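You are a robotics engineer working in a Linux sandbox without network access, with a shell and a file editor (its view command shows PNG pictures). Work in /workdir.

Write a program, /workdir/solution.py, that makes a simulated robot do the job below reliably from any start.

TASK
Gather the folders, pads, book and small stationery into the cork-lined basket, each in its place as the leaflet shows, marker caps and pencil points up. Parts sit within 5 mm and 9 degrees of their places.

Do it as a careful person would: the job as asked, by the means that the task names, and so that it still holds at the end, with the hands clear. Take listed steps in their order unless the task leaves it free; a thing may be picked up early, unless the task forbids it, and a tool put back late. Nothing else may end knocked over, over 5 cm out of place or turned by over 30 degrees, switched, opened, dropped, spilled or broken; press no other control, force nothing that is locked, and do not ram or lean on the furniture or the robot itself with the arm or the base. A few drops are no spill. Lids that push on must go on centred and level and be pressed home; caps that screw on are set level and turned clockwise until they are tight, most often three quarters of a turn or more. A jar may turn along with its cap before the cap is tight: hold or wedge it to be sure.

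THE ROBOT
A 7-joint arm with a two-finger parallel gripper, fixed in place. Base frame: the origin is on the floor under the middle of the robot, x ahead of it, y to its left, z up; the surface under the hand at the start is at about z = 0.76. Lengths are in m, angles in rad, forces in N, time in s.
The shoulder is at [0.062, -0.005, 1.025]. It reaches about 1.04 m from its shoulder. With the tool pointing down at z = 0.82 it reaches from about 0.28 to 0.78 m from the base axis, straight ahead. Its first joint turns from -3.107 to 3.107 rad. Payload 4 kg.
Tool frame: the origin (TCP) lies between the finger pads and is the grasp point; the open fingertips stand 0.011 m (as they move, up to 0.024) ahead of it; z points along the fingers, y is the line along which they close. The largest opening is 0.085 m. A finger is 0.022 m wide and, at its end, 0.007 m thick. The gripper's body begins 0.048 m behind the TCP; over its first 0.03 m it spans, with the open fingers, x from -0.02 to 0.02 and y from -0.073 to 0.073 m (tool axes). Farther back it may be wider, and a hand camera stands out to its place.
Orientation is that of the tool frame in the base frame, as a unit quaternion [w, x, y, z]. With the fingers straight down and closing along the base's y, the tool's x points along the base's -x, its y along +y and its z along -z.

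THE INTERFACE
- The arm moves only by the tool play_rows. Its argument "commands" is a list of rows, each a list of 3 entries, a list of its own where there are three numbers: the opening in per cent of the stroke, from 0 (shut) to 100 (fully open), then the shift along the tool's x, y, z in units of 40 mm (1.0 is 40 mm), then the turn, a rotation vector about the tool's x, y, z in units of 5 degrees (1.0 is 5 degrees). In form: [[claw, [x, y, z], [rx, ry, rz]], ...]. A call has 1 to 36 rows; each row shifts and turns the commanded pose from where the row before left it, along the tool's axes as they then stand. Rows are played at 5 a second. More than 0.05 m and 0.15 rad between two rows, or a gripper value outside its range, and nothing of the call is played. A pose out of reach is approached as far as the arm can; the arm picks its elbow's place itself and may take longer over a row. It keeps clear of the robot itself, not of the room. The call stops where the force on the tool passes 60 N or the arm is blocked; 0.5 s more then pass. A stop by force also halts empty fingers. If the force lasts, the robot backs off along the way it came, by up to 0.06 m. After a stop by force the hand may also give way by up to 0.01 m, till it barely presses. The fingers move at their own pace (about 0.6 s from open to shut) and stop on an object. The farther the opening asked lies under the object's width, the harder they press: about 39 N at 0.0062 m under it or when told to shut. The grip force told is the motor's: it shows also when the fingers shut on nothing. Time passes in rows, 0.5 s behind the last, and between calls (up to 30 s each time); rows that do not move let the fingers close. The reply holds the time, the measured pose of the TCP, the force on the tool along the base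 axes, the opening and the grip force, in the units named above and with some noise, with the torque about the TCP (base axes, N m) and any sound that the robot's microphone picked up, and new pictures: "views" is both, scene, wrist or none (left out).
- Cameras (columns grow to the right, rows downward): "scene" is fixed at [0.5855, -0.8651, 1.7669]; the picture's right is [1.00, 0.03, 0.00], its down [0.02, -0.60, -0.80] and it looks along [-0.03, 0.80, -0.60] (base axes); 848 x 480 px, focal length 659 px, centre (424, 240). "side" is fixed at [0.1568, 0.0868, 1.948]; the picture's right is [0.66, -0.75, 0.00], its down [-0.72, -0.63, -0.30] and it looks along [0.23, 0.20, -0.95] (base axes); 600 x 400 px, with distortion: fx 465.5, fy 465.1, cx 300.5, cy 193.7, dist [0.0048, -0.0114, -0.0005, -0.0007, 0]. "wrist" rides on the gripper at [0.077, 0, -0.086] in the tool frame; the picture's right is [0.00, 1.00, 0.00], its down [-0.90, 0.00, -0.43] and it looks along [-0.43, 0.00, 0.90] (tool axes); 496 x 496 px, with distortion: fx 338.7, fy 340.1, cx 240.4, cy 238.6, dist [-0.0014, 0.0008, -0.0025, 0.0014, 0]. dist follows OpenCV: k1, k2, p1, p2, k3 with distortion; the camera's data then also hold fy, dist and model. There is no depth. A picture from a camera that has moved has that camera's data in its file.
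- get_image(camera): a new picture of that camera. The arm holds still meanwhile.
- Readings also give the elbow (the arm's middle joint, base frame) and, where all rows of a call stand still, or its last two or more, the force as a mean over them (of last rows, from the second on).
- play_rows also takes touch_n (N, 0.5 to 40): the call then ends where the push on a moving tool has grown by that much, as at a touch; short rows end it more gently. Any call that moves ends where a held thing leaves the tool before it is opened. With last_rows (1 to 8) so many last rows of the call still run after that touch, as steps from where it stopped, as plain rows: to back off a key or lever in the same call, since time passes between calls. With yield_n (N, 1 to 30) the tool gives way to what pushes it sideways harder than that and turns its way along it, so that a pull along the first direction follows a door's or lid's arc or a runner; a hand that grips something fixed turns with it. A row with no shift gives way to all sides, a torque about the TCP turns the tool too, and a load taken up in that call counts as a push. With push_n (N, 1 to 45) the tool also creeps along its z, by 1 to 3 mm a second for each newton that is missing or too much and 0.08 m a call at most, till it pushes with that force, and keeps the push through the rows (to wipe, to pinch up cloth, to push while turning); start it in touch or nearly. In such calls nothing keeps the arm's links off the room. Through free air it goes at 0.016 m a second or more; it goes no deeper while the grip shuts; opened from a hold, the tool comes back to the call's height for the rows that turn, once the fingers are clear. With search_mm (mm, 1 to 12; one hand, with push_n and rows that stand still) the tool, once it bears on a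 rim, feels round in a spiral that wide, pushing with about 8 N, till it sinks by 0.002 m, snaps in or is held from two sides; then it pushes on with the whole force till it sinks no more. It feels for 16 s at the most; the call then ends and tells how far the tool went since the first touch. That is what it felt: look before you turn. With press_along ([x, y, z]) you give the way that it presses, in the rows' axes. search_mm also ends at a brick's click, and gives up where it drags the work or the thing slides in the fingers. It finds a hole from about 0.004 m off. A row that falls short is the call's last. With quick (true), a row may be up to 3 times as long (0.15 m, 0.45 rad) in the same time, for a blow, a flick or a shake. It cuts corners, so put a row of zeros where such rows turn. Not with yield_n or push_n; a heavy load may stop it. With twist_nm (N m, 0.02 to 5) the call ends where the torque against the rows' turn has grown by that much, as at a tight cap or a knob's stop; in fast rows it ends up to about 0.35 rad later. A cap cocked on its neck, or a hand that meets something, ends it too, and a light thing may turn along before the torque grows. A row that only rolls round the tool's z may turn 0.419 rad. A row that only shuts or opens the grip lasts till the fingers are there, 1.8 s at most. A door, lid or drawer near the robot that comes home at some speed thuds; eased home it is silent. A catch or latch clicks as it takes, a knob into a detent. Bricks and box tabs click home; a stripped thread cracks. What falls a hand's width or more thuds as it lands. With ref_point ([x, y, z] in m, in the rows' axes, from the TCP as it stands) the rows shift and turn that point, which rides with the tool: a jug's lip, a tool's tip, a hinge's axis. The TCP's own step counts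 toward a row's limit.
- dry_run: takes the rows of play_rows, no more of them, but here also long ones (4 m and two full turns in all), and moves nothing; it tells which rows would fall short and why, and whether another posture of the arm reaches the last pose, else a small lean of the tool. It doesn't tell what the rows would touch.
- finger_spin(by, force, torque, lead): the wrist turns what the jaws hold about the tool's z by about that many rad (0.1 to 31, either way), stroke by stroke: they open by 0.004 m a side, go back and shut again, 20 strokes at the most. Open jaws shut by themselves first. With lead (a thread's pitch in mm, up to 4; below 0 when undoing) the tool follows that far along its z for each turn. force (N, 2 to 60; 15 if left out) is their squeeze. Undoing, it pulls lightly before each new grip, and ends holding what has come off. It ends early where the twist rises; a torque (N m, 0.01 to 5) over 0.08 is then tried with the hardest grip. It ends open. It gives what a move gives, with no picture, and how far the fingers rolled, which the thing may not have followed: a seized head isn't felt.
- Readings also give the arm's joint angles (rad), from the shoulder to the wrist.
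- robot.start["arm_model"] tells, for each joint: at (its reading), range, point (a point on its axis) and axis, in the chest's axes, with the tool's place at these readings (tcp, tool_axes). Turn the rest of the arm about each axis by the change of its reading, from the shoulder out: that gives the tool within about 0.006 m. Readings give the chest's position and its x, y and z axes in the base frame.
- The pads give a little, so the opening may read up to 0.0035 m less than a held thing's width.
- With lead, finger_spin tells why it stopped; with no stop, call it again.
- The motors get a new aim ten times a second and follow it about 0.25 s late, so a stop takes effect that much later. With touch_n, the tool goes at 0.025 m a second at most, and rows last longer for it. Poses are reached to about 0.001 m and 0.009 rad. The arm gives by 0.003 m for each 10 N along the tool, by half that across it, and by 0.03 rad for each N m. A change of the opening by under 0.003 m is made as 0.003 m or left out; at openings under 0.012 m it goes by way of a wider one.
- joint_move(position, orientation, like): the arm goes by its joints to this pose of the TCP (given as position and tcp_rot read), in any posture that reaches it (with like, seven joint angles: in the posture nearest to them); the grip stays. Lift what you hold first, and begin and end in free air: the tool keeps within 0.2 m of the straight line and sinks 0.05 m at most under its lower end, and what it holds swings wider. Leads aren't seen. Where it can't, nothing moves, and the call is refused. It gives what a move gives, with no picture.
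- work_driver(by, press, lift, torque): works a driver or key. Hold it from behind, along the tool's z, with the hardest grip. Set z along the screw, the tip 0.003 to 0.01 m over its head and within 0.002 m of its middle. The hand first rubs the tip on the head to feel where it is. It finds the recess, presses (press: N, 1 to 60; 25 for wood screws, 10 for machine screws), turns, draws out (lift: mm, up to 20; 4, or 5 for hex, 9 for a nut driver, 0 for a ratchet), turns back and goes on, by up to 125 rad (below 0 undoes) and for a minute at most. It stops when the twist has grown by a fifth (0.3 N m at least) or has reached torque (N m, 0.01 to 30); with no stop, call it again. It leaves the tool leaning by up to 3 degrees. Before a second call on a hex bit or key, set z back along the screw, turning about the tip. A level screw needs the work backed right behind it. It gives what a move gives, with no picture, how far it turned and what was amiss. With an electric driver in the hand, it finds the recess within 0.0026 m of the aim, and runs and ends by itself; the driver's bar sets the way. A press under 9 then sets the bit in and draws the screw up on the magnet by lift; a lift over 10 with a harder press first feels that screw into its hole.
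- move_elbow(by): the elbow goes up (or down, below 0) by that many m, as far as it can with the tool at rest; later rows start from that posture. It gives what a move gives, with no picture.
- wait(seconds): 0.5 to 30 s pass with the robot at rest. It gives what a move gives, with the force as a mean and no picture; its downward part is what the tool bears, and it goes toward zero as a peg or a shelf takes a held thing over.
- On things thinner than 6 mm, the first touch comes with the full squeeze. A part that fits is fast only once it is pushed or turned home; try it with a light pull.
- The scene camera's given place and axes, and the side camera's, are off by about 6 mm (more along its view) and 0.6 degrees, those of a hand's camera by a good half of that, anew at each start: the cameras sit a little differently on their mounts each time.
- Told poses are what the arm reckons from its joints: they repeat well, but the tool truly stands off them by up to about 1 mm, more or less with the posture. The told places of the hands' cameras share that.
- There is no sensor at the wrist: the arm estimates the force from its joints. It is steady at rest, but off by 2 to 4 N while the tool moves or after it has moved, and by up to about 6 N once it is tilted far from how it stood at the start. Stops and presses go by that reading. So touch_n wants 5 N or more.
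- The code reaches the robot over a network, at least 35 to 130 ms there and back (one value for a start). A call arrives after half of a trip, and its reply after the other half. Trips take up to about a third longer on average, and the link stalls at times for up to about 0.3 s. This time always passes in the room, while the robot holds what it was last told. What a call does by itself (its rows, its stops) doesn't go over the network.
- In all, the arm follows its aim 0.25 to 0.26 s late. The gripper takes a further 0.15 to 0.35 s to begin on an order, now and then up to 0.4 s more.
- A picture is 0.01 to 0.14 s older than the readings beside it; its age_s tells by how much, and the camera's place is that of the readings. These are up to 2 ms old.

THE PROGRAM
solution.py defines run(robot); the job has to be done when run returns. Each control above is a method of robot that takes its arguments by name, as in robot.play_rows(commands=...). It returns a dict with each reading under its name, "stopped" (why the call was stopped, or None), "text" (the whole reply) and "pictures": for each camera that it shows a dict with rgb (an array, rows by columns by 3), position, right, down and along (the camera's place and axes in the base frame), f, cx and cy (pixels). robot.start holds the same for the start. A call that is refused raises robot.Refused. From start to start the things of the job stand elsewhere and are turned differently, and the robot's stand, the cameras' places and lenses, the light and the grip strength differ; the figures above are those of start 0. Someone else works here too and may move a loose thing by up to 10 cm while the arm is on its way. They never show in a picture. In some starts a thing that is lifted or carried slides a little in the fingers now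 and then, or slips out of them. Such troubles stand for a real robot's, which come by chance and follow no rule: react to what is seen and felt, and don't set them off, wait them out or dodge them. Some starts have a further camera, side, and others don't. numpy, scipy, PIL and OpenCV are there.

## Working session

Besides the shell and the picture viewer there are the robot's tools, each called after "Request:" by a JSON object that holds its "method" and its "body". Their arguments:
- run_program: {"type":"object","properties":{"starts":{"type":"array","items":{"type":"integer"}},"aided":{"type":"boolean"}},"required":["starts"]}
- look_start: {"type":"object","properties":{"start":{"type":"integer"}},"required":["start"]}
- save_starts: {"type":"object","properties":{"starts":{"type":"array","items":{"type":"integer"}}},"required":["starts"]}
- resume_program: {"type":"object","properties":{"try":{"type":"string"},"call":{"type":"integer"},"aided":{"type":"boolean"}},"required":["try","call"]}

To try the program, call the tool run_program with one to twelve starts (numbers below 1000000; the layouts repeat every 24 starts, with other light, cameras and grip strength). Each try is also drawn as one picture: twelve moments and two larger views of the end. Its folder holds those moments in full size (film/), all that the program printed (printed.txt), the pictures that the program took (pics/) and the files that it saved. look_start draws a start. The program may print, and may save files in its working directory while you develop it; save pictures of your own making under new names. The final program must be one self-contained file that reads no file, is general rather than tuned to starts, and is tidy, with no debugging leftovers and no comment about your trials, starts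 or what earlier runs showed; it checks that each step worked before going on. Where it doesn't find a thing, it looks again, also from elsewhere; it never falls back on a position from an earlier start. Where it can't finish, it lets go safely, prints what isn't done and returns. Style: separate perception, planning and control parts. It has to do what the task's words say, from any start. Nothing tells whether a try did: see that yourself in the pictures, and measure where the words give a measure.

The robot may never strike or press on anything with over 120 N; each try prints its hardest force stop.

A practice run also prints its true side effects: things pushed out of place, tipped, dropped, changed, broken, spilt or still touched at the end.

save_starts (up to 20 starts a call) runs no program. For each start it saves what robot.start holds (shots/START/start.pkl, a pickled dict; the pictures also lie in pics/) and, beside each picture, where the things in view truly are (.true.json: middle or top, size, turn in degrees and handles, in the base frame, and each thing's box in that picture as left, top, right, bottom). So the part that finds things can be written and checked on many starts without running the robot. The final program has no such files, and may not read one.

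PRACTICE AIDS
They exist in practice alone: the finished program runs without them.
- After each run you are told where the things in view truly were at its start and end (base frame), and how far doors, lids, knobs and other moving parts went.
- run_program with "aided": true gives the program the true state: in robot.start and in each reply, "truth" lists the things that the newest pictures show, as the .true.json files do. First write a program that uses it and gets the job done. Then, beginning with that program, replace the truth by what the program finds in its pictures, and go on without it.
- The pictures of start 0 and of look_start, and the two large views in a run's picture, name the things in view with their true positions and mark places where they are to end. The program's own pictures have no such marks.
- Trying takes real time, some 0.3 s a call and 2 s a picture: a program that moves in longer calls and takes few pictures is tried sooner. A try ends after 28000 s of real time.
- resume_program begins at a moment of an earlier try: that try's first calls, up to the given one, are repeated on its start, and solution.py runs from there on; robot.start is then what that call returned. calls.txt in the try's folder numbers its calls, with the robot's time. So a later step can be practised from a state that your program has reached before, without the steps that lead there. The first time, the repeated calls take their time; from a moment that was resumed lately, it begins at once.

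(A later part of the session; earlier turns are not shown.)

```bash
cd /workdir && cat dev/src/d3_scene.py
```

```text
# ======================================================================================
# Perception: where the things are
# ======================================================================================

ON_TABLE = (0.01, 0.01, 1e-4, 1e-4, 1e-4, 0.15)
ASKEW = (0.01, 0.01, 0.003, 0.05, 0.05, 0.15)
ALL_ROUND = np.arange(0, 360, 2) * DEG
MOST_LEAN = 7 * MM  # at a part's top; its middle is then less than 4 mm from its place


class Scene:
    """What is known of the things' poses, by fixture name or by part."""

    def __init__(self):
        self.at = {}
        self.placed = set()
        self.ground = None  # the stretch of table on which the things were found

    def seat(self, part):
        return self.at["basket"] @ part.seat

    def put_in(self, part):
        self.at[part] = self.seat(part)
        self.placed.add(part)

    def lean(self, part, frame):
        """How far the top of a part at this pose is from over its pocket; along a slot does not count."""
        seat = self.seat(part)
        offset = carry(inverse(seat) @ frame, Z * part.size[2])
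        return seat[:3, :3] @ (offset * [part.kind != "flat", 1, 0])

    def leans(self, part, frame, strictness=1.0):
        return part.kind in ("flat", "pen") and np.linalg.norm(self.lean(part, frame)) > MOST_LEAN * strictness

    def move(self, thing, frame):
        """Notes a thing's new pose; what stands in it goes along."""
        for part in self.members(thing):
            self.at[part] = frame @ inverse(self.at[thing]) @ self.at[part]
        self.at[thing] = frame

    def members(self, fixture):
        return [part for part in STEPS if (part in self.placed if fixture == "basket" else self.holder(part) == fixture)]

    def holder(self, part):
        """The rack or the pen rest, if the part is in its place there."""
        if part in self.at and part.holder in self.at:
            home = self.at[part.holder] @ part.home
            if np.linalg.norm(carry(self.at[part], part.middle) - carry(home, part.middle)) < 0.03:
                return part.holder
        return None

    def boxes(self, without=()):
        found = []
        for thing, frame in self.at.items():
            if thing not in without:
                found += [box.at(frame) for box in (FIXTURES[thing] if isinstance(thing, str) else thing.bodies)]
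        return found

    def hiders(self, without=()):
        """The boxes that may hide a thing from the camera."""
        return [box for box in self.boxes(without) if box.name != "rail"]


def points_inside(piece):
    corners = piece.corners[np.linspace(0, len(piece.corners) - 1, 12).astype(int)]
    middle = piece.corners.mean(0)
    return np.vstack([middle + share * (corners - middle) for share in (0.3, 0.7)])


def points_round(low, high, height, count=6):
    """Points on a level rectangle."""
    xs, ys = np.linspace(low[0], high[0], count), np.linspace(low[1], high[1], count)
    return np.array([(x, y, height) for x in xs for y in ys if x in xs[[0, -1]] or y in ys[[0, -1]]])


def colour_marks(part, frame):
    """Marks for a part's colours, and against the same colours before and behind it."""
    marks = []
    for piece in part.shape.pieces:
        inside = points_inside(piece)
        if part in RACKED:  # only their tops can be seen
            inside[:, 2] = np.maximum(inside[:, 2], part.size[2] - (0.03 if piece.colour != "white" else 0))
        inside = carry(frame, inside)
        beside = np.vstack([inside[::2] + Y * 0.016, inside[1::2] - Y * 0.016])
        marks += [(piece.colour, 1, inside), (piece.colour, -0.7, beside)]
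    return marks


def best_of(fits):
    return max(fits, key=lambda fit: fit.support * min(1, fit.count / 40), default=Fit(np.eye(4), 0, 0))


def best_fit(shape, guesses, views, freedom, hiders=lambda guess: (), reaches=(8, 4, 2), **options):
    return best_of(fit_shape(shape, guess, views, freedom, hiders(guess), reaches, **options) for guess in guesses)


def search_basket(scene, views, centre, reach, yaws=ALL_ROUND):
    """Finds the basket by the pattern of the pockets in its cork, and by what stands in it."""
    patterns = [Pattern([], [], BASKET.borders)]
    for kinds in (("flat",), ("pack", "small"), ("pen",)):
        empty = [part for part in STEPS if part.kind in kinds and part not in scene.placed]
        patterns += [pockets(empty)] if empty else []
    marks = []
    for pattern in patterns:
        edges = pattern.outline(None, 0.02)
        marks += [(RELIEF, side, edges.points - side * 4 * MM * edges.normals) for side in (1, -1)]
    for part in scene.placed:
        marks += [(colour, weight / 4, points) for colour, weight, points in colour_marks(part, part.seat)]
    guesses = [frame for _, frame in scan(views, marks, np.r_[centre[:2], CORK_TOP], reach, yaws, keep=6)]

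    def contents(guess):
        return [body.at(guess @ part.seat).grown(2 * MM) for part in scene.placed for body in part.bodies]

    return best_fit(BASKET, guesses, views, (0.01, 0.01, 0.0005 if scene.placed else 0.005, 0.002, 0.002, 0.05), contents)


def calibrate(views, basket):
    """The error of the camera's mount, from views of the basket; also gives the basket's pose."""
    step = np.zeros(12)
    for reach in (10, 5, 2, 2):
        for view in views:
            view.adjust(twist(step[:6]), (1, 1, 1))
        sightings = [find_edges(view, BASKET, basket @ twist(step[6:]), reach) for view in views]

        def misses(trial):
            frame, mount = basket @ twist(trial[6:]), twist(trial[:6])
            return np.concatenate([s.misses(frame, s.view.told @ mount) for s in sightings])

        weights = np.concatenate([s.weights for s in sightings])
        freedom = [0.03] * 3 + [0.06] * 3 + [0.05, 0.05, 0.02, 0.003, 0.003, 0.1]
        step = solve_robustly(misses, weights, freedom, max(0.7, reach / 4), step)
    support = np.sum(np.abs(misses(step)) < 1) / max(1, sum(s.expected for s in sightings))
    return twist(step[:6]), Fit(basket @ twist(step[6:]), support, len(weights))


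def colour_gains(views, basket):
    """Factors for red, green and blue that give the cork its usual colour."""
    edges = Pattern(BASKET.rectangles).outline(None, 0.01)
    cork = carry(basket, edges.points - 4 * MM * edges.normals)
    samples = []
    for view in views:
        pixels = view.project(cork)
        samples.append(view.sample(view.raw, pixels[None])[0][view.shows(pixels)])
    return CORK_RGB / np.median(np.vstack(samples), axis=0)


def search_holder(fixture, parts, views, centre, reach, yaws):
    """Finds the rack or the pen rest by the parts that are still in it."""
    marks = [mark for part in parts for mark in colour_marks(part, part.home)]
    guesses = [frame for _, frame in scan(views, marks, np.r_[centre[:2], TABLE], reach, yaws, keep=4)]

    def members(guess):
        bodies = [body.grown(-0.4 * MM).at(guess @ part.home) for part in parts for body in part.bodies]
        return bodies + [FIXTURES["rack"][0].at(guess)] if fixture == "rack" else []

    return best_fit(Assembly((part.shape, part.home) for part in parts), guesses, views, ON_TABLE, members)


def search_leaflet(views, centre, reach, yaws):
    def border(inset):
        sheet = points_round((-0.21 + inset, inset), (0.21 - inset, 0.3 - inset), 0, 9)
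        return carry(LEAFLET_LEAN, sheet[:, [0, 2, 1]])

    marks = [("paper", 1, border(6 * MM)), ("paper", -1, border(-10 * MM))]
    guesses = [frame for _, frame in scan(views, marks, np.r_[centre[:2], TABLE], reach, yaws, step=6 * MM)]
    return best_fit(LEAFLET, guesses, views, (0.02, 0.02, 0.003, 0.02, 1e-4, 0.1), reaches=(14, 8, 4, 3))


def search_part(scene, part, views, centre, reach, rest=np.eye(4), level=TABLE):
    """Finds a part that rests in the given way on a level surface."""
    piece = max(part.shape.pieces, key=lambda p: np.ptp(p.corners, axis=0).prod())
    corners = carry(rest, piece.corners)
    low, high, top = corners.min(0) - 7 * MM, corners.max(0) + 7 * MM, corners[:, 2].max()
    marks = [(p.colour, 1, carry(rest, points_inside(p))) for p in (part.shape.pieces if part.kind == "pen" else [piece])]
    marks.append((piece.colour, -1, points_round(low, high, top * 0.8)))
    if piece.colour == "orange":  # much like the table, but brighter
        lid, ring = points_round(low / 4, high / 4, top, 3), points_round(low, high, top)
        marks += [(key, sign, points) for key in ("bright orange", RELIEF) for sign, points in ((1, lid), (-1, ring))]
    if rest[2, 2] < 0.9:
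        yaws = np.arange(0, 360, 4) * DEG
    else:
        yaws = np.arange(0, 360 / max(part.turns, 2), 10) * DEG if part.turns else [0.0]
    others, bodies = Boxes(scene.boxes(without=[part, "pen rest"])), Boxes(part.bodies)
    places = [frame @ rest for _, frame in scan(views, marks, np.r_[centre[:2], level], reach, yaws, keep=8)]
    guesses = [frame for frame in places if bodies.gap_to(others, frame) > -4 * MM][:4]
    if part.turns == 1 and rest[2, 2] > 0.9:
        guesses += [frame @ turn(Z * np.pi) for frame in guesses]
    freedom = ASKEW if part.kind == "pen" else ON_TABLE
    return best_fit(part.shape, guesses, views, freedom, lambda guess: scene.hiders([part]), pivot=inverse(rest))


def search_dropped(scene, part, views, centre):
    """Finds a part that may have been moved or may have fallen, standing or lying."""
    lying = [pose(Z * part.size[1] / 2) @ turn(X * side * np.pi / 2) @ pose(-part.middle) for side in (1, -1)]
    rests = {"flat": [], "pen": lying[:1]}.get(part.kind, [np.eye(4)] + lying[:2 if part.turns == 1 else 1])
    levels = [TABLE]
    for fixture, level in (("basket", CORK_TOP), ("pen rest", TABLE + 0.018), ("rack", TABLE + 0.035)):
        if fixture in scene.at and Boxes(FIXTURES[fixture]).distances(carry(inverse(scene.at[fixture]), [centre])).min() < 0.06:
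            levels.append(level)
    fits = [search_part(scene, part, views, centre, 0.2, rest, level) for rest in rests for level in levels]
    return best_of(fits)


def track_basket(scene, views):
    """The basket's pose, if the views show it about where it was."""
    hiders = [box.grown(1.5 * MM) for box in scene.hiders(without=["basket"])]
    return fit_shape(BASKET, scene.at["basket"], views, (0.003, 0.003, 1e-5, 1e-5, 1e-5, 0.01), hiders, (6, 3, 2))


def track_part(scene, part, views):
    """A part's pose, if the views show it about where it was; a stapler may turn out to point the other way."""
    frame, guesses, pivot = scene.at[part], [scene.at[part]], np.eye(4)
    if scene.holder(part) == "rack":
        freedom = (0.001, 0.005, 0.0003, 2 * DEG, 1e-4, 0.1)
    elif frame[2, 2] < 0.9:
        freedom, pivot = ON_TABLE, pose(part.middle, frame[:3, :3].T)
    else:
        freedom = (0.005, 0.005, 0.0003, 1e-4, 1e-4, 0.1 if part.turns else 1e-4)
        guesses += [frame @ turn(Z * np.pi)] if part.kind == "small" and part.turns == 1 else []
    return best_fit(part.shape, guesses, views, freedom, lambda guess: scene.hiders([part]), (14, 7, 3, 2),
                    pivot=pivot, leniency=0.3)


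def track_seated(scene, part, views):
    """The pose of a part in its pocket, where a slender one may lean."""
    pivot, leans = pose(Z * part.depth / 2), [0 * Z]
    freedom = (0.0015, 0.0015, 0.0005, 0.01, 0.01, 0.03 if part.turns else 1e-4)
    if part.kind == "flat":
        leans += [X * lean * DEG for lean in (-4, -2, 2, 4)]
        freedom = (0.0015, 0.0007, 0.0003, 0.03, 0.002, 0.01)
    elif part.kind == "pen":
        leans += [rot(Z * heading * DEG) @ X * 4 * DEG for heading in range(0, 360, 45)]
        freedom = (0.001, 0.001, 0.0003, 0.03, 0.03, 1e-4)
    guesses = [scene.seat(part) @ pivot @ turn(lean) @ inverse(pivot) for lean in leans]
    return best_fit(part.shape, guesses, views, freedom, lambda guess: scene.hiders([part]), (10, 5, 2),
                    pivot=pivot, leniency=0.3)


def slide_of(part, view, frame):
    """How far a gripped folder or pad that stands square is from this pose, along its width."""
    width, thickness, height = part.size / MM
    shape = part.shape if len(part.shape.pieces) == 1 else Shape(block("paper", width, thickness - 0.3, (0, height)))
    freedom, top = (0.002, 0.0005, 0.0005, 0.003, 0.002, 0.003), pose(Z * part.size[2])
    fits = [fit_shape(shape, frame @ pose(X * shift), [view], freedom, (), (5, 2.5, 1.5), top, 0.3)
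            for shift in np.arange(-20, 21, 2) * MM]
    return (inverse(frame) @ max(fits, key=lambda fit: fit.support).frame @ top)[0, 3]


def facing(views, point, count=2):
    """The views that have a point nearest to their middle."""
    return sorted(views, key=lambda view: np.linalg.norm(view.project(point) - view.centre))[:count]
```

```bash
cd /workdir && cat dev/src/e_planning.py
```

```text
# ======================================================================================
# Planning
# ======================================================================================

ROOM = [
    Box.spanning((-1, 2), (-2, 2), (0, TABLE), "table"),
    Box.spanning((-0.02, 0.14), (-0.08, 0.08), (0, 1.12), "robot"),
    *MAST,
]
UNSEEN = Box.spanning((-1, 2), (-2, 2), (0, TABLE + 0.27), "unseen")  # as high as the tallest thing of the job
STAND_OFF = 0.075  # from where a part is looked at before it is grasped
HOVER = 0.012  # of a part's foot over the cork
RETREAT = 0.055
BERTH = 0.018  # kept round the hand and its load while the arm swings
COSTLY = 14  # a plan that costs more is worth a detour


@dataclass
class Grasp:
    tool: np.ndarray  # in the part's frame
    width: float
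    cost: float

    @property
    def wide(self):
        return min(self.width + 0.014, FULL_OPENING)

    @property
    def ajar(self):
        return max(self.width + 0.005, 0.0125)


@dataclass
class Take:
    tool: np.ndarray  # in the part's frame, before the fingers close
    lift: float
    cost: float


@dataclass
class Spot:
    frame: np.ndarray  # the part's pose when it is let go, in the basket's frame
    rise: float  # how far above that it is held before it is lowered
    cost: float
    final: bool = True


@dataclass
class Plan:
    grasp: Grasp
    take: Take
    spot: Spot

    @property
    def cost(self):
        return self.grasp.cost + self.take.cost + self.spot.cost


def by_cost(options):
    return sorted(options, key=lambda option: option.cost)


def cheapest(options, extra_cost):
    """The best of the options once each one's extra cost is added; None if that is infinite for all."""
    best, bound = None, np.inf
    for option in by_cost(options):
        if option.cost >= bound:
            break
        cost = option.cost + extra_cost(option)
        if cost < bound:
            best, bound = replace(option, cost=cost), cost
    return best


def tipped(towards, degrees, start=-Z):
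    return start * np.cos(degrees * DEG) + towards * np.sin(degrees * DEG)


def make_grasp(tip, approach, camera_side, width, cost):
    """The grasp with the fingertips at a point, pointing one way, with the camera towards the given side."""
    across = unit(camera_side - approach * (approach @ camera_side))
    axes = np.array([across, np.cross(approach, across), approach]).T
    return Grasp(pose(tip - approach * fingertip(width), axes), width, cost)


def top_grasp(part, side, tilt, bite, width, cost, offset=0.0):
    approach = tipped(side, tilt)
    return make_grasp(X * offset + Z * (part.size[2] - bite / 2) + approach * bite / 2, approach, side, width, cost)


def flat_grasps(part):
    """By the top edge, if possible above the centre of mass, where gravity does not turn the part."""
    options = itertools.product((1, -1), range(-50, 51, 10), (0.024, 0.018, 0.013), (0, 0.04, -0.04, 0.08, -0.08))
    for side, tilt, bite, offset in options:
        if abs(offset) < part.size[0] / 2 - 0.012:
            cost = abs(tilt - 5) / 15 + (0.024 - bite) * 300 + (side < 0) + abs(offset) * 100
            yield top_grasp(part, side * X, tilt, bite, part.size[1], cost, offset)


def sighting_grasps(part, grasp):
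    """Grasps on a flat part that the hand can slide to from this one, with the camera out beyond the part's end."""
    side, end = np.sign(grasp.tool[0, 0]), part.size[0] / 2
    for tilt, bite in itertools.product(range(-30, 21, 10), (0.024, 0.018, 0.013)):
        centred = top_grasp(part, side * X, tilt, bite, grasp.width, abs(tilt) / 15 + (0.024 - bite) * 200)
        offset = side * (end + 0.03) - (centred.tool @ CAMERA_MOUNT)[0, 3]
        if abs(offset) < end - 0.024:
            yield replace(centred, tool=shifted(centred.tool, X * offset))


def pack_grasps(part):
    """By the blister's sides, in front of the card; or else across blister and card, from one side."""
    for side, tilt in itertools.product((-1, 1), range(15, 61, 5)):
        tip = Y * (0.005 - 0.011 * np.cos(tilt * DEG)) + Z * (part.depth + 0.003 + 0.011 * np.sin(tilt * DEG))
        yield make_grasp(tip, tipped(Y, tilt), side * Y, part.bodies[1].size[0], abs(tilt - 30) / 15 + (side > 0))
    for end, side, tilt in itertools.product((-1, 1), (-1, 1), (45, 55, 65)):
        tip = X * end * 0.012 + Z * (0.034 + 0.011 * np.sin(tilt * DEG))
        yield make_grasp(tip, tipped(-end * X, tilt), -side * end * X, part.size[1], 2 + tilt / 45 + (side < 0))


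def pen_grasps(part):
    """Across, with the camera over the end that goes up."""
    options = itertools.product(range(0, 36, 5), ((0.02, 0), (0.059, 2)), (7.5, 4.5, 2))
    for tilt, (along, cost), bite in options:
        approach = tipped(-Z, tilt, X)
        tip = Z * (part.size[2] / 2 + along) + approach * bite * MM
        yield make_grasp(tip, approach, Z, part.size[1], cost + abs(tilt - 25) / 10 + (7.5 - bite) * 1.5)


def small_grasps(part):
    """From above, across the thickness or along the width; at a slant for a part that has fallen over."""
    width, thickness, height = part.size
    ways = [(X, thickness, 0)] + ([(Y, width, 4)] if thickness < width < FULL_OPENING - 0.012 else [])
    for (axis, span, cost), side in itertools.product(ways, (1, -1) if part.turns == 1 else (1,)):
        for tilt, bite in itertools.product(range(-30, 31, 10), (0.025, 0.02, 0.016, 0.013)):
            if bite >= 0.02 or not cost:
                yield top_grasp(part, side * axis, tilt, bite, span, cost + abs(tilt) / 15 + (0.025 - bite) * 200)
        for tilt in (-60, -45, 45, 60):
            approach = tipped(side * axis, tilt)
            yield make_grasp(Z * (height - 0.014) + approach * 2 * MM, approach, side * axis, span, cost + 6)


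def grasps(part):
    """The ways to hold a part that keep it clear of the palm."""
    found = {"flat": flat_grasps, "pack": pack_grasps, "pen": pen_grasps, "small": small_grasps}[part.kind](part)
    bodies = Boxes(part.bodies)
    return [grasp for grasp in found if Boxes(hand_boxes(grasp.width)[12:]).gap_to(bodies, grasp.tool) > 3 * MM]


def spins(part):
    """The turns about its z that leave a part looking the same."""
    return [turn(Z * angle) for angle in np.linspace(0, 2 * np.pi, part.turns or 24, endpoint=False)]


def takes(part, frame, grasp, lift):
    """The ways to get a grasp on a part that rests at a pose.

    The hand may lean sideways a little on a loose part: the part then turns to lie flat between the pads.
    """
    if not part.turns and frame[2, 2] < 0.9:
        down = frame[:3, :3].T @ -Z
        rolls = np.array([0, 10, -10, 20, -20]) * DEG
        return [Take(turn(Z * (np.arctan2(down[1], down[0]) + roll)) @ grasp.tool, lift, abs(roll) * 6) for roll in rolls]
    contact = pose(Z * (fingertip(grasp.width) - 5 * MM))
    rolls = np.array([0, 7, -7, 14, -14] if part.kind == "small" and part.turns else [0]) * DEG
    return [Take(spin @ grasp.tool @ contact @ turn(X * roll) @ inverse(contact), lift, abs(roll) * 20)
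            for roll in rolls for spin in spins(part)]


def seatings(part):
    """The spots in its pocket at which a part may be let go: seated, a little short, or leaning forward."""
    found = []
    for short in np.array([0, 2, 4, 6, 9, 12, 15, 18]) * MM:
        if part.depth - short >= (0.005 if part.kind == "small" else 0.02):
            found.append((short * 200, pose(Z * short)))
            if part.kind == "flat":
                found.append((short * 200 + 0.4, pose(Z * short, rot(X * 0.5 * DEG))))
    if part.turns == 1 and part.kind != "flat":
        for lean, sunk in itertools.product(np.arange(4, 25, 2) * DEG, np.array([16, 13, 10, 8, 6.5, 5, 4]) * MM):
            fits = part.size[1] * np.cos(lean) + sunk * np.tan(lean) < part.mouth[3] - 2 * MM
            if fits and part.depth / 3 < sunk < part.depth:
                foot = Y * sunk * np.tan(lean) / 2 + Z * (part.depth - sunk + part.size[1] / 2 * np.sin(lean))
                found.append((lean / DEG / 6 + (part.depth - sunk) * 300, pose(foot, rot(X * lean))))
    return [Spot(part.seat @ end @ spin, HOVER + part.depth - end[2, 3], cost) for cost, end in found for spin in spins(part)]


class Planner:
    """Chooses grasps and ways that keep the arm, the hand and its load clear of everything known."""

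    LIFTS = {"rack": 0.045, "pen rest": 0.03, None: 0.03}

    def __init__(self, kinematics, scene):
        self.kinematics, self.scene = kinematics, scene

    def obstacles(self, without=()):
        return Boxes(ROOM + self.scene.boxes(without) + ([UNSEEN] if self.scene.ground is None else []))

    def follow(self, poses, joints):
        """The joint angles at the end of a path of poses, or None if it leaves the arm's reach."""
        for tool in poses:
            joints = self.kinematics.solve(tool, joints) if joints is not None else None
        return joints

    def station_cost(self, tools, hand, obstacles):
        """What it costs to go through these poses, for narrow gaps and a strained arm; infinite if impossible."""
        room = Boxes.WIDE
        for tool in tools:
            room = min(room, hand.gap_to(obstacles, tool))
            if room < 0.5 * MM:
                return np.inf
        joints = self.kinematics.posture(tools[0])
        strain = 0
        for tool in tools:
            joints = self.follow([tool], joints)
            if joints is None:
                return np.inf
            room = min(room, self.kinematics.clearance(joints, obstacles) - 0.01)
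            strain = max(strain, self.kinematics.strain(joints))
        return np.inf if room < 0.5 * MM else strain + 8 * max(0, 1 - room / (5 * MM)) ** 2

    def best_take(self, part, frame, grasp, lift, obstacles):
        hand = Boxes(hand_boxes(grasp.wide))

        def cost(take):
            tool = frame @ take.tool
            backs = [tool @ pose(-Z * back) for back in (0, 0.02, 0.045, STAND_OFF)]
            return self.station_cost(backs + [shifted(tool, Z * lift / 2), shifted(tool, Z * lift)], hand, obstacles)

        return cheapest(takes(part, frame, grasp, lift), cost)

    def best_spot(self, grasp, spots, obstacles):
        hand = Boxes(hand_boxes(grasp.ajar))

        def cost(spot):
            tool = self.scene.at["basket"] @ spot.frame @ grasp.tool
            backs = [tool @ pose(-Z * back) for back in (0, 0.02, RETREAT)]
            return self.station_cost(backs + [shifted(tool, Z * spot.rise / k) for k in (2, 1)], hand, obstacles)

        return cheapest(spots, cost)

    def plans(self, part, frame, candidates, spots):
        """Ways to take a part from a pose to one of the spots, the best first."""
        obstacles, found = self.obstacles(without=[part]), []
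        lift = self.LIFTS[self.scene.holder(part)]
        for grasp in by_cost(candidates):
            found = by_cost(found)
            while found and found[0].cost <= grasp.cost:
                yield found.pop(0)
            take = self.best_take(part, frame, grasp, lift, obstacles)
            spot = take and self.best_spot(grasp, spots, obstacles)
            if spot:
                found.append(Plan(grasp, take, spot))
        yield from by_cost(found)

    def detours(self, part):
        """Ways to put a part down where it can be taken better than where it is."""
        obstacles, frame = self.obstacles(without=[part]), self.scene.at[part]
        lift = self.LIFTS[self.scene.holder(part)]
        firsts = [grasp for grasp in by_cost(grasps(part)) if self.best_take(part, frame, grasp, lift, obstacles)]
        seated = [(grasp, self.best_spot(grasp, seatings(part), obstacles)) for grasp in grasps(part)]
        lasts = by_cost(replace(grasp, cost=grasp.cost + spot.cost) for grasp, spot in seated if spot)[:6]
        for parking in self.parkings(part) if firsts else []:
            there = self.scene.at["basket"] @ parking.frame
            onward = (self.best_take(part, there, grasp, self.LIFTS[None], obstacles) for grasp in lasts)
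            if any(take and take.cost < 2 for take in onward):
                yield from itertools.islice(self.plans(part, frame, firsts[:12], [parking]), 1)

    def parkings(self, part):
        """Spots where a part can be put down: its own place in its holder, or clear ones on the table."""
        scene, to_basket = self.scene, inverse(self.scene.at["basket"])
        if part.kind in ("flat", "pen"):
            home = to_basket @ scene.at[part.holder] @ part.home
            return [Spot(home @ spin, self.LIFTS[part.holder], 0, final=False) for spin in spins(part)]
        ticks = np.arange(-0.6, 0.6, 0.02)
        points = np.array([(x, y, TABLE) for x in ticks for y in ticks]) + scene.at["basket"][:3, 3] * [1, 1, 0]
        points = points[scene.ground.find_simplex(points[:, :2]) >= 0]
        gaps = Boxes(ROOM[1:] + scene.boxes(without=[part])).distances(points).min(1) - part.size[0] / 2
        chosen = []
        for k in np.argsort(-gaps):
            if gaps[k] > 0.008 and all(np.linalg.norm(points[k] - other) > 0.035 for other in chosen):
                chosen.append(points[k])
        return [Spot(to_basket @ upright(*point, yaw), HOVER, rank / 10, final=False)
                for rank, point in enumerate(chosen[:15]) for yaw in np.arange(0, 360, 30) * DEG]

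    def choose(self, part, tool, joints, opening):
        """The best plan for a part that has free ways from where the arm is; None if there is none."""
        frame = self.scene.at[part]

        def first_open(plans):
            for plan in itertools.islice(plans, 40):
                grasping = frame @ plan.take.tool
                lifted, hold = shifted(grasping, Z * plan.take.lift), inverse(plan.grasp.tool)
                there = self.routes(tool, joints, grasping @ pose(-Z * STAND_OFF), (opening, plan.grasp.wide))
                onward = self.routes(lifted, None, self.hover(plan.spot, hold), (plan.grasp.width,) * 2, part, hold)
                if any(there) and any(onward):
                    return plan
            return None

        direct = first_open(self.plans(part, frame, grasps(part), seatings(part)))
        if direct and direct.cost < COSTLY:
            return direct
        detour = first_open(self.detours(part))
        return detour if detour and (not direct or detour.cost < direct.cost - 3) else direct

    def hover(self, spot, hold):
        """The tool's pose with the held part over a spot."""
        return shifted(self.scene.at["basket"] @ spot.frame, Z * spot.rise) @ inverse(hold)

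    def nudge(self, part):
        """The pose in which the shut fingertips touch a leaning part's top, or None."""
        seat, top = self.scene.seat(part), carry(self.scene.at[part], Z * part.size[2])
        back = -self.scene.lean(part, self.scene.at[part])
        options = []
        for heading, tilt, aside in itertools.product(range(0, 360, 180 if part.kind == "flat" else 45),
                                                      (0, 8, -8, 16, -16), (0, -2, 2, -4, 4)):
            side = seat[:3, :3] @ rot(Z * heading * DEG) @ X
            tip = top + seat[:3, 1] * aside * MM
            options.append(make_grasp(tip, tipped(side, tilt), side, 0, abs(tilt) / 8 + abs(aside) / 2))
        hand, obstacles = Boxes(hand_boxes(0)), self.obstacles(without=[part])
        best = cheapest(options, lambda option: self.station_cost(
            [shifted(option.tool, by) for by in (-2 * MM * Z, back - 2 * MM * Z, back + 0.03 * Z)], hand, obstacles))
        return best.tool if best else None

    def routes(self, start, joints, goal, openings, part=None, hold=None):
        """Ways to a pose, the lowest first: straight up, across by the joints, straight down.

        Each is the pose at which to leave off rising, and the joint angles there and at the end of the way
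        across. The fingers change from one opening to the other at that end.
        """
        if self.follow([start], joints) is None:
            joints = self.kinematics.posture(start)
        goal_joints = self.kinematics.posture(goal)
        if joints is None or goal_joints is None:
            return
        load = [body.at(hold) for body in part.bodies] if part else []
        leaving, arriving = (Boxes(hand_boxes(opening) + load) for opening in openings)
        obstacles = self.obstacles(without=[part])
        for height in TABLE + np.array([0, 0.09, 0.13, 0.18, 0.22, 0.245, 0.265, 0.3, 0.36]):
            ends = [list(itertools.islice(self.raised(*end, height, obstacles), 2))
                    for end in ((start, joints, leaving), (goal, goal_joints, arriving))]
            for (top, first), (_, last) in itertools.product(*ends):
                count = int(np.abs(last - first).max() / 0.04) + 2
                if all(self.is_free(q, leaving, obstacles) for q in np.linspace(first, last, count)):
                    yield top, first, last
                    break

    def is_free(self, joints, moving, obstacles):
        return (moving.gap_to(obstacles, self.kinematics.forward(joints)) > BERTH
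                and self.kinematics.clearance(joints, obstacles) > BERTH and np.isfinite(self.kinematics.strain(joints)))

    def raised(self, tool, joints, moving, height, obstacles):
        """Poses and joints after rising till all is above a height; drawn in or out, or tipped, where need be."""
        if moving.lowest(tool) >= height:
            yield tool, joints
            return
        least = min(moving.gap_to(obstacles, tool) - 0.5 * MM, 3 * MM)
        inwards = unit((self.kinematics.shoulder - tool[:3, 3]) * [1, 1, 0])
        edgewise = unit(np.cross(tool[:3, 1], Z))
        edgewise *= np.sign(edgewise @ inwards)
        reaches = (0.05, 0.1, 0.15, 0.22, 0.3) if self.kinematics.stretch(tool) > 0.45 else (-0.06, -0.12)
        pulls = [0 * Z] + [way * reach for reach in reaches for way in (inwards, edgewise)]
        for tip, pull in itertools.product(np.array([0, 12, 24]) * DEG, pulls):
            top = pose(tool[:3, 3] + pull, rot(np.cross(Z, edgewise) * tip) @ tool[:3, :3])
            top = shifted(top, Z * (height - moving.lowest(top)))
            if self.kinematics.stretch(top) < max(0.72, self.kinematics.stretch(tool)):
                path = subdivide(tool, top, 0.02, 0.1)
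                if moving.gap_to(obstacles, top) > BERTH and all(moving.gap_to(obstacles, step) > least for step in path):
                    last = self.follow(path, joints)
                    if last is not None:
                        yield top, last

    def outlooks(self, target, distance, heading=None, tilt=0):
        """Tool poses from which the camera looks at a point, the nearest to what was asked first."""
        heading = np.arctan2(target[1], target[0]) if heading is None else heading
        options = itertools.product((1, 1.2, 0.85, 1.45), (0, -12, 12, -25, -38), (0, 30, -30, 70, -70))
        hand, obstacles = Boxes(hand_boxes(FULL_OPENING)), self.obstacles()
        for scale, more, aside in sorted(options, key=lambda o: abs(o[0] - 1) * 4 + abs(o[1]) / 15 + abs(o[2]) / 40):
            side = rot(Z * (heading + aside * DEG)) @ X
            along, right = tipped(-side, tilt + more), np.cross(side, Z)
            camera = pose(target - along * distance * scale, np.array([right, np.cross(along, right), along]).T)
            tool = camera @ inverse(CAMERA_MOUNT)
            if hand.gap_to(obstacles, tool) > 0.02 and self.kinematics.posture(tool) is not None:
                yield tool
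```

```bash
cd /workdir && cat dev/src/f_control.py dev/src/g_scout.py
```

```text
# ======================================================================================
# Control
# ======================================================================================

TOUCH = 8.0  # newtons


class Trouble(Exception):
    """A step did not go as planned."""


class OutOfReach(Trouble):
    """The arm could not get to a pose."""


class Arm:
    """Moves the tool along poses and keeps the latest readings."""

    ROWS_A_CALL = 36
    ROW_SHIFT, ROW_TURN = 0.04, 5 * DEG
    STEADY, GENTLE, CREEP = (0.025, 0.075), (0.007, 0.03), (0.0015, 0.01)  # length and angle of a row

    def __init__(self, robot):
        self.robot = robot
        self.kinematics = Kinematics(robot.start)
        self.reading = robot.start
        self.aim = self.tool
        self.claw = 100.0
        self.holding = False

    @property
    def tool(self):
        w, x, y, z = self.reading["tcp_rot"]
        return pose(self.reading["position"], Rotation.from_quat([x, y, z, w]).as_matrix())

    @property
    def joints(self):
        return np.array(self.reading["joint angles"])

    @property
    def opening(self):
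        return self.reading["grip_width"]

    def note(self, reading, aim):
        """Takes in the reply to a move. Returns why the arm stopped early, or None."""
        self.reading = reading
        self.aim = self.tool if reading["stopped"] else aim
        if self.holding and (self.opening < 2.5 * MM or "left the tool" in (reading["stopped"] or "")):
            self.holding = False
            raise Trouble("it slipped from the fingers")
        return reading["stopped"]

    def play(self, poses, **options):
        """Plays one call's worth of poses and a row at rest."""
        rows, last = [], self.aim
        for following in poses + poses[-1:]:
            step = inverse(last) @ following
            rows.append([self.claw, (step[:3, 3] / self.ROW_SHIFT).tolist(), (rotvec(step) / self.ROW_TURN).tolist()])
            last = following
        return self.note(self.robot.play_rows(commands=rows, **options), last)

    def glide(self, path, pace=STEADY):
        """Follows a path through free air, easing in and out."""
        path = [self.aim] + list(path)
        spans = [max(np.divide(gap(a, b), pace)) for a, b in zip(path, path[1:])]
        marks = np.r_[0, np.cumsum(spans)]
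        if marks[-1] < 0.01:
            return
        calls = int(np.ceil(marks[-1] / (self.ROWS_A_CALL - 4)))
        share = marks[-1] / calls
        count = int(np.ceil(share)) + 2
        speeds = np.minimum(np.minimum(np.arange(count) + 1, count - np.arange(count)) / 3, 1)
        for call in range(calls):
            poses = []
            for mark in share * (call + np.cumsum(speeds) / speeds.sum()):
                k = min(np.searchsorted(marks, mark, side="right") - 1, len(spans) - 1)
                poses.append(between(path[k], path[k + 1], min(1, (mark - marks[k]) / max(spans[k], 1e-9))))
            if self.play(poses):
                raise Trouble("the arm was stopped")
            distance, angle = gap(self.tool, self.aim)
            if distance > 6 * MM or angle > 2 * DEG:
                self.aim = self.tool
                raise OutOfReach("the arm fell short of its path")

    def shift(self, by, pace=GENTLE):
        self.glide([shifted(self.aim, by)], pace)

    def back_off(self, length):
        self.glide([self.aim @ pose(-Z * length)], self.GENTLE)

    def feel(self, legs, touch=TOUCH):
        """Follows (pose, row length) legs until the tool meets something, and tells whether it did."""
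        poses, batch = [], self.ROWS_A_CALL - 1
        for end, length in legs:
            poses += subdivide(poses[-1] if poses else self.aim, end, length, self.GENTLE[1])
        return any(self.play(poses[first:first + batch], touch_n=touch) for first in range(0, len(poses), batch))

    def swing(self, first, last):
        """Goes from one posture to another by the joints, or along the same way by rows where that is refused."""
        stages = np.linspace(first, last, int(np.abs(last - first)[:6].max() / 0.8) + 2)
        for before, after in zip(stages, stages[1:]):
            target = self.kinematics.forward(after)
            x, y, z, w = Rotation.from_matrix(target[:3, :3]).as_quat()
            try:
                reply = self.robot.joint_move(position=target[:3, 3].tolist(), orientation=[w, x, y, z], like=after.tolist())
            except self.robot.Refused:
                self.glide([self.kinematics.forward(joints) for joints in np.linspace(before, after, 25)[1:]])
            else:
                if self.note(reply, target):
                    raise Trouble("the arm was stopped")

    def set_opening(self, opening):
        claw = float(np.clip(100 * opening / FULL_OPENING, 0, 100))
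        self.holding = False
        if claw != self.claw:
            self.claw = claw
            self.play([self.aim])

    def grip(self, width):
        """Shuts the fingers and tells whether they hold something that wide."""
        self.set_opening(0)
        self.holding = abs(self.opening - width) < min(4.5 * MM, width / 2)
        return self.holding

    def picture(self):
        return self.robot.get_image(camera="wrist")["pictures"]["wrist"]


class Pilot:
    """Takes the hand about the scene along planned ways, and takes the pictures."""

    def __init__(self, arm, planner):
        self.arm, self.planner = arm, planner
        self.mount, self.gains = np.eye(4), (1, 1, 1)
        self.load = self.hold = None  # the part in the hand, and its pose in the tool frame

    def look(self):
        view = View(self.arm.picture(), self.arm.opening, self.mount, self.gains)
        if self.load:
            view.leave_out([body.grown(2 * MM).at(self.hold) for body in self.load.bodies])
        self.arm.aim = view.tool
        return view

    def ways(self, goal, opening=None):
        openings = (self.arm.opening, self.arm.opening if opening is None else opening)
        return self.planner.routes(self.arm.aim, self.arm.joints, goal, openings, self.load, self.hold)

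    def go_over(self, goal, opening=None):
        """Goes to where the way down to a pose begins, and sets the fingers there."""
        for tried in range(4):
            for top, first, last in itertools.islice(self.ways(goal, opening), tried, tried + 1):
                try:
                    self.arm.glide([top])
                    self.arm.swing(first, last)
                except OutOfReach:
                    trace("NOTE out of reach")  #DEV
                    continue
                if opening is not None:
                    self.arm.set_opening(opening)
                return
        raise Trouble("there is no free way")

    def lower(self, goal):
        if gap(self.arm.aim, goal)[0] > 0.5 * MM and self.arm.feel([(goal, 0.02)], 1.5 * TOUCH):
            self.arm.shift(Z * 0.02)
            raise Trouble("the way down was not free")

    def go(self, goal, opening=None):
        self.go_over(goal, opening)
        self.lower(goal)

    def view_of(self, target, distance, heading=None, tilt=0):
        """A view of a point, as a list that is empty if the arm finds no place to look from."""
        opening = None if self.load else FULL_OPENING
        for tool in itertools.islice(self.planner.outlooks(target, distance, heading, tilt), 6):
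            if any(self.ways(tool, opening)):
                self.go(tool, opening)
                return [self.look()]
        return []


class Scout:
    """Goes looking for things and notes them in the scene."""

    SURVEY = [(-0.38, 0.02), (-0.12, -0.18), (0.17, -0.18), (0.44, -0.15), (0.38, 0.1)]  # in the basket's frame
    WIDER_SURVEY = [(-0.35, -0.2), (0.6, -0.05), (0.3, -0.3), (-0.45, 0.2), (0.05, 0.25), (0.0, -0.3)]

    def __init__(self, pilot, scene):
        self.pilot, self.scene = pilot, scene

    def find_basket(self):
        for azimuth in np.array([20, -20, 55, 0, 40, -50, 85]) * DEG:
            centre = rot(Z * azimuth) @ X * 0.55 + Z * CORK_TOP
            views = self.pilot.view_of(centre, 0.5)
            found = search_basket(self.scene, views, centre, 0.25) if views else None
            if found and found.holds(0.75, 200) and self.calibrate(views, found.frame):
                return
        raise Trouble("the basket was not found")

    def calibrate(self, views, basket):
        """Learns the camera's mount and colour cast from views round the basket."""
        middle = basket[:3, 3]
        azimuth = np.arctan2(middle[1], middle[0])
        for roll in np.array([-90, 0, 90]) * DEG:
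            tool = pose((*middle[:2], TABLE + 0.31), rot(Z * (azimuth + roll)) @ TOOL_DOWN)
            if any(self.pilot.ways(tool)):
                self.pilot.go(tool)
                views.append(self.pilot.look())
        views += self.pilot.view_of(middle, 0.4, azimuth + np.pi, 35)
        mount, found = calibrate(views, basket)
        trace("calibrate", mount=np.r_[mount[:3, 3], rotvec(mount)] * 1000, fit=found)  #DEV
        if found.holds(0.75):
            self.pilot.mount, self.pilot.gains = mount, colour_gains(views, found.frame)
            self.scene.at["basket"] = found.frame
        return found.holds(0.75)

    def survey(self, wanted):
        """Looks over the table, and farther afield if need be, until the wanted things are all found."""
        scene, views = self.scene, []
        for spots in [self.SURVEY] + [[spot] for spot in self.WIDER_SURVEY]:
            for spot in spots:
                views += self.pilot.view_of(carry(scene.at["basket"], (*spot, 0)), 0.45)
            wanted = [thing for thing in wanted if not (views and self.find(thing, views))]
            if not wanted:
                break
        return not wanted

    def find(self, thing, views):
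        """Searches views of the table for a thing, and tells whether it was found."""
        scene, basket = self.scene, self.scene.at["basket"]
        if thing == "leaflet":
            found = search_leaflet(views, carry(basket, (0.35, 0.2, 0)), 0.25, yaw_of(basket) + np.arange(-50, 51, 3) * DEG)
            good, parts = found.holds(0.7), []
        elif thing in FIXTURES:
            centre, parts = carry(basket, X * (-0.36 if thing == "rack" else 0.34)), [p for p in STEPS if p.holder == thing]
            found = search_holder(thing, parts, facing(views, centre), centre, 0.25, yaw_of(basket) + np.arange(30, 151, 2) * DEG)
            good = found.holds(0.4)
        else:
            found = search_part(scene, thing, views, carry(basket, (0.1, -0.1, 0)), 0.55)
            good, parts = found.holds(0.4, 40), []
        trace(_nm(thing), fit=found)  #DEV
        if good:
            scene.at.update({thing: found.frame} | {part: found.frame @ part.home for part in parts})
        return good

    def find_again(self, part):
        """Looks for a part round where it was last known: in its pocket, in its holder, then anywhere."""
        scene, views = self.scene, []
        if part in scene.at:
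            centre = carry(scene.at[part], part.middle)
            if np.linalg.norm((centre - scene.seat(part)[:3, 3])[:2]) < 0.025 and self.inspect(part):
                scene.placed.add(part)
                return
            for aside in ((0.06, 0.06, 0), (-0.06, -0.06, 0), (0.1, -0.1, 0), (-0.1, 0.1, 0)):
                views += self.pilot.view_of(centre + aside, 0.36)
                if len(views) > 1 and (self.find_in_holder(part, views) or self.find_loose(part, views, centre)):
                    return
        if part.kind != "small" or not self.survey([part]):
            raise Trouble("it was not found")

    def find_in_holder(self, part, views):
        scene, holder = self.scene, self.scene.holder(part)
        if holder is None:
            return False
        yaws = yaw_of(scene.at[holder]) + np.arange(-50, 51, 2) * DEG
        found = search_holder(holder, scene.members(holder), views, scene.at[holder][:3, 3], 0.15, yaws)
        trace(holder, fit=found, was=scene.at[holder])  #DEV
        if found.holds(0.45, 50) and max(np.divide(gap(found.frame, scene.at[holder]), (5 * MM, 2 * DEG))) > 1:
            scene.move(holder, found.frame)
        found = track_part(scene, part, views)
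        trace(part.name, fit=found, was=scene.at[part])  #DEV
        if found.holds(0.45):
            scene.at[part] = found.frame
        return found.holds(0.45)

    def find_loose(self, part, views, centre):
        found = search_dropped(self.scene, part, views, centre)
        trace(part.name, fit=found, was=self.scene.at[part])  #DEV
        if found.holds(0.5, 40):
            self.scene.at[part] = found.frame
        return found.holds(0.5, 40)

    def sees_basket(self):
        """Tells whether the basket is about where it was, for all that the camera shows from here."""
        scene = self.scene
        found = track_basket(scene, [self.pilot.look()])
        trace("basket", fit=found, was=scene.at["basket"])  #DEV
        if found.count < 100:
            return True
        if found.support < 0.45 or max(np.divide(gap(found.frame, scene.at["basket"]), (4 * MM, 1.5 * DEG))) > 1:
            return False
        scene.move("basket", between(scene.at["basket"], found.frame, found.count / (found.count + 300)))
        return True

    def find_basket_again(self):
        """Looks for the basket round where it was, and returns how far it has moved."""
        scene, basket, views = self.scene, self.scene.at["basket"], []
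        for aside in ((0.06, -0.08, 0), (-0.06, -0.08, 0), (0.15, 0, 0), (-0.15, 0, 0)):
            views += self.pilot.view_of(carry(basket, aside), 0.48)
            if len(views) > 1:
                found = search_basket(scene, views, basket[:3, 3], 0.15, yaw_of(basket) + np.arange(-50, 51, 2) * DEG)
                trace("basket", fit=found, was=basket)  #DEV
                if found.holds(0.7, 80):
                    scene.move("basket", shifted(found.frame, Z * (basket[2, 3] - found.frame[2, 3])))
                    return gap(basket, scene.at["basket"])[0]
        raise Trouble("the basket was not found again")

    def view_from_front(self, target, distance, aside, tilt):
        return self.pilot.view_of(target, distance, yaw_of(self.scene.at["basket"]) + (90 + aside) * DEG, -tilt)

    def overview(self):
        points = carry(self.scene.at["basket"], [(x, -0.02, 0.06) for x in (-0.07, 0.07)])
        return [view for point in points for view in self.view_from_front(point, 0.34, 0, 10)]

    def inspect(self, part):
        """Looks closely at a part's pocket, and tells whether the part is in it."""
        scene, views = self.scene, []
        top = carry(scene.seat(part), Z * part.size[2])
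        for aside, tilt in ((35, 20), (-35, 20), (0, 0)):
            views += self.view_from_front(top, 0.26, aside, tilt)
            if len(views) > 1:
                found = track_seated(scene, part, views)
                trace("inspect", fit=found, part=part.name, lean=scene.at["basket"][:3, :3].T @ scene.lean(part, found.frame) * 1000)  #DEV
                if found.holds(0.45):
                    scene.at[part] = found.frame if scene.leans(part, found.frame) else scene.seat(part)
                    return True
        return False
```

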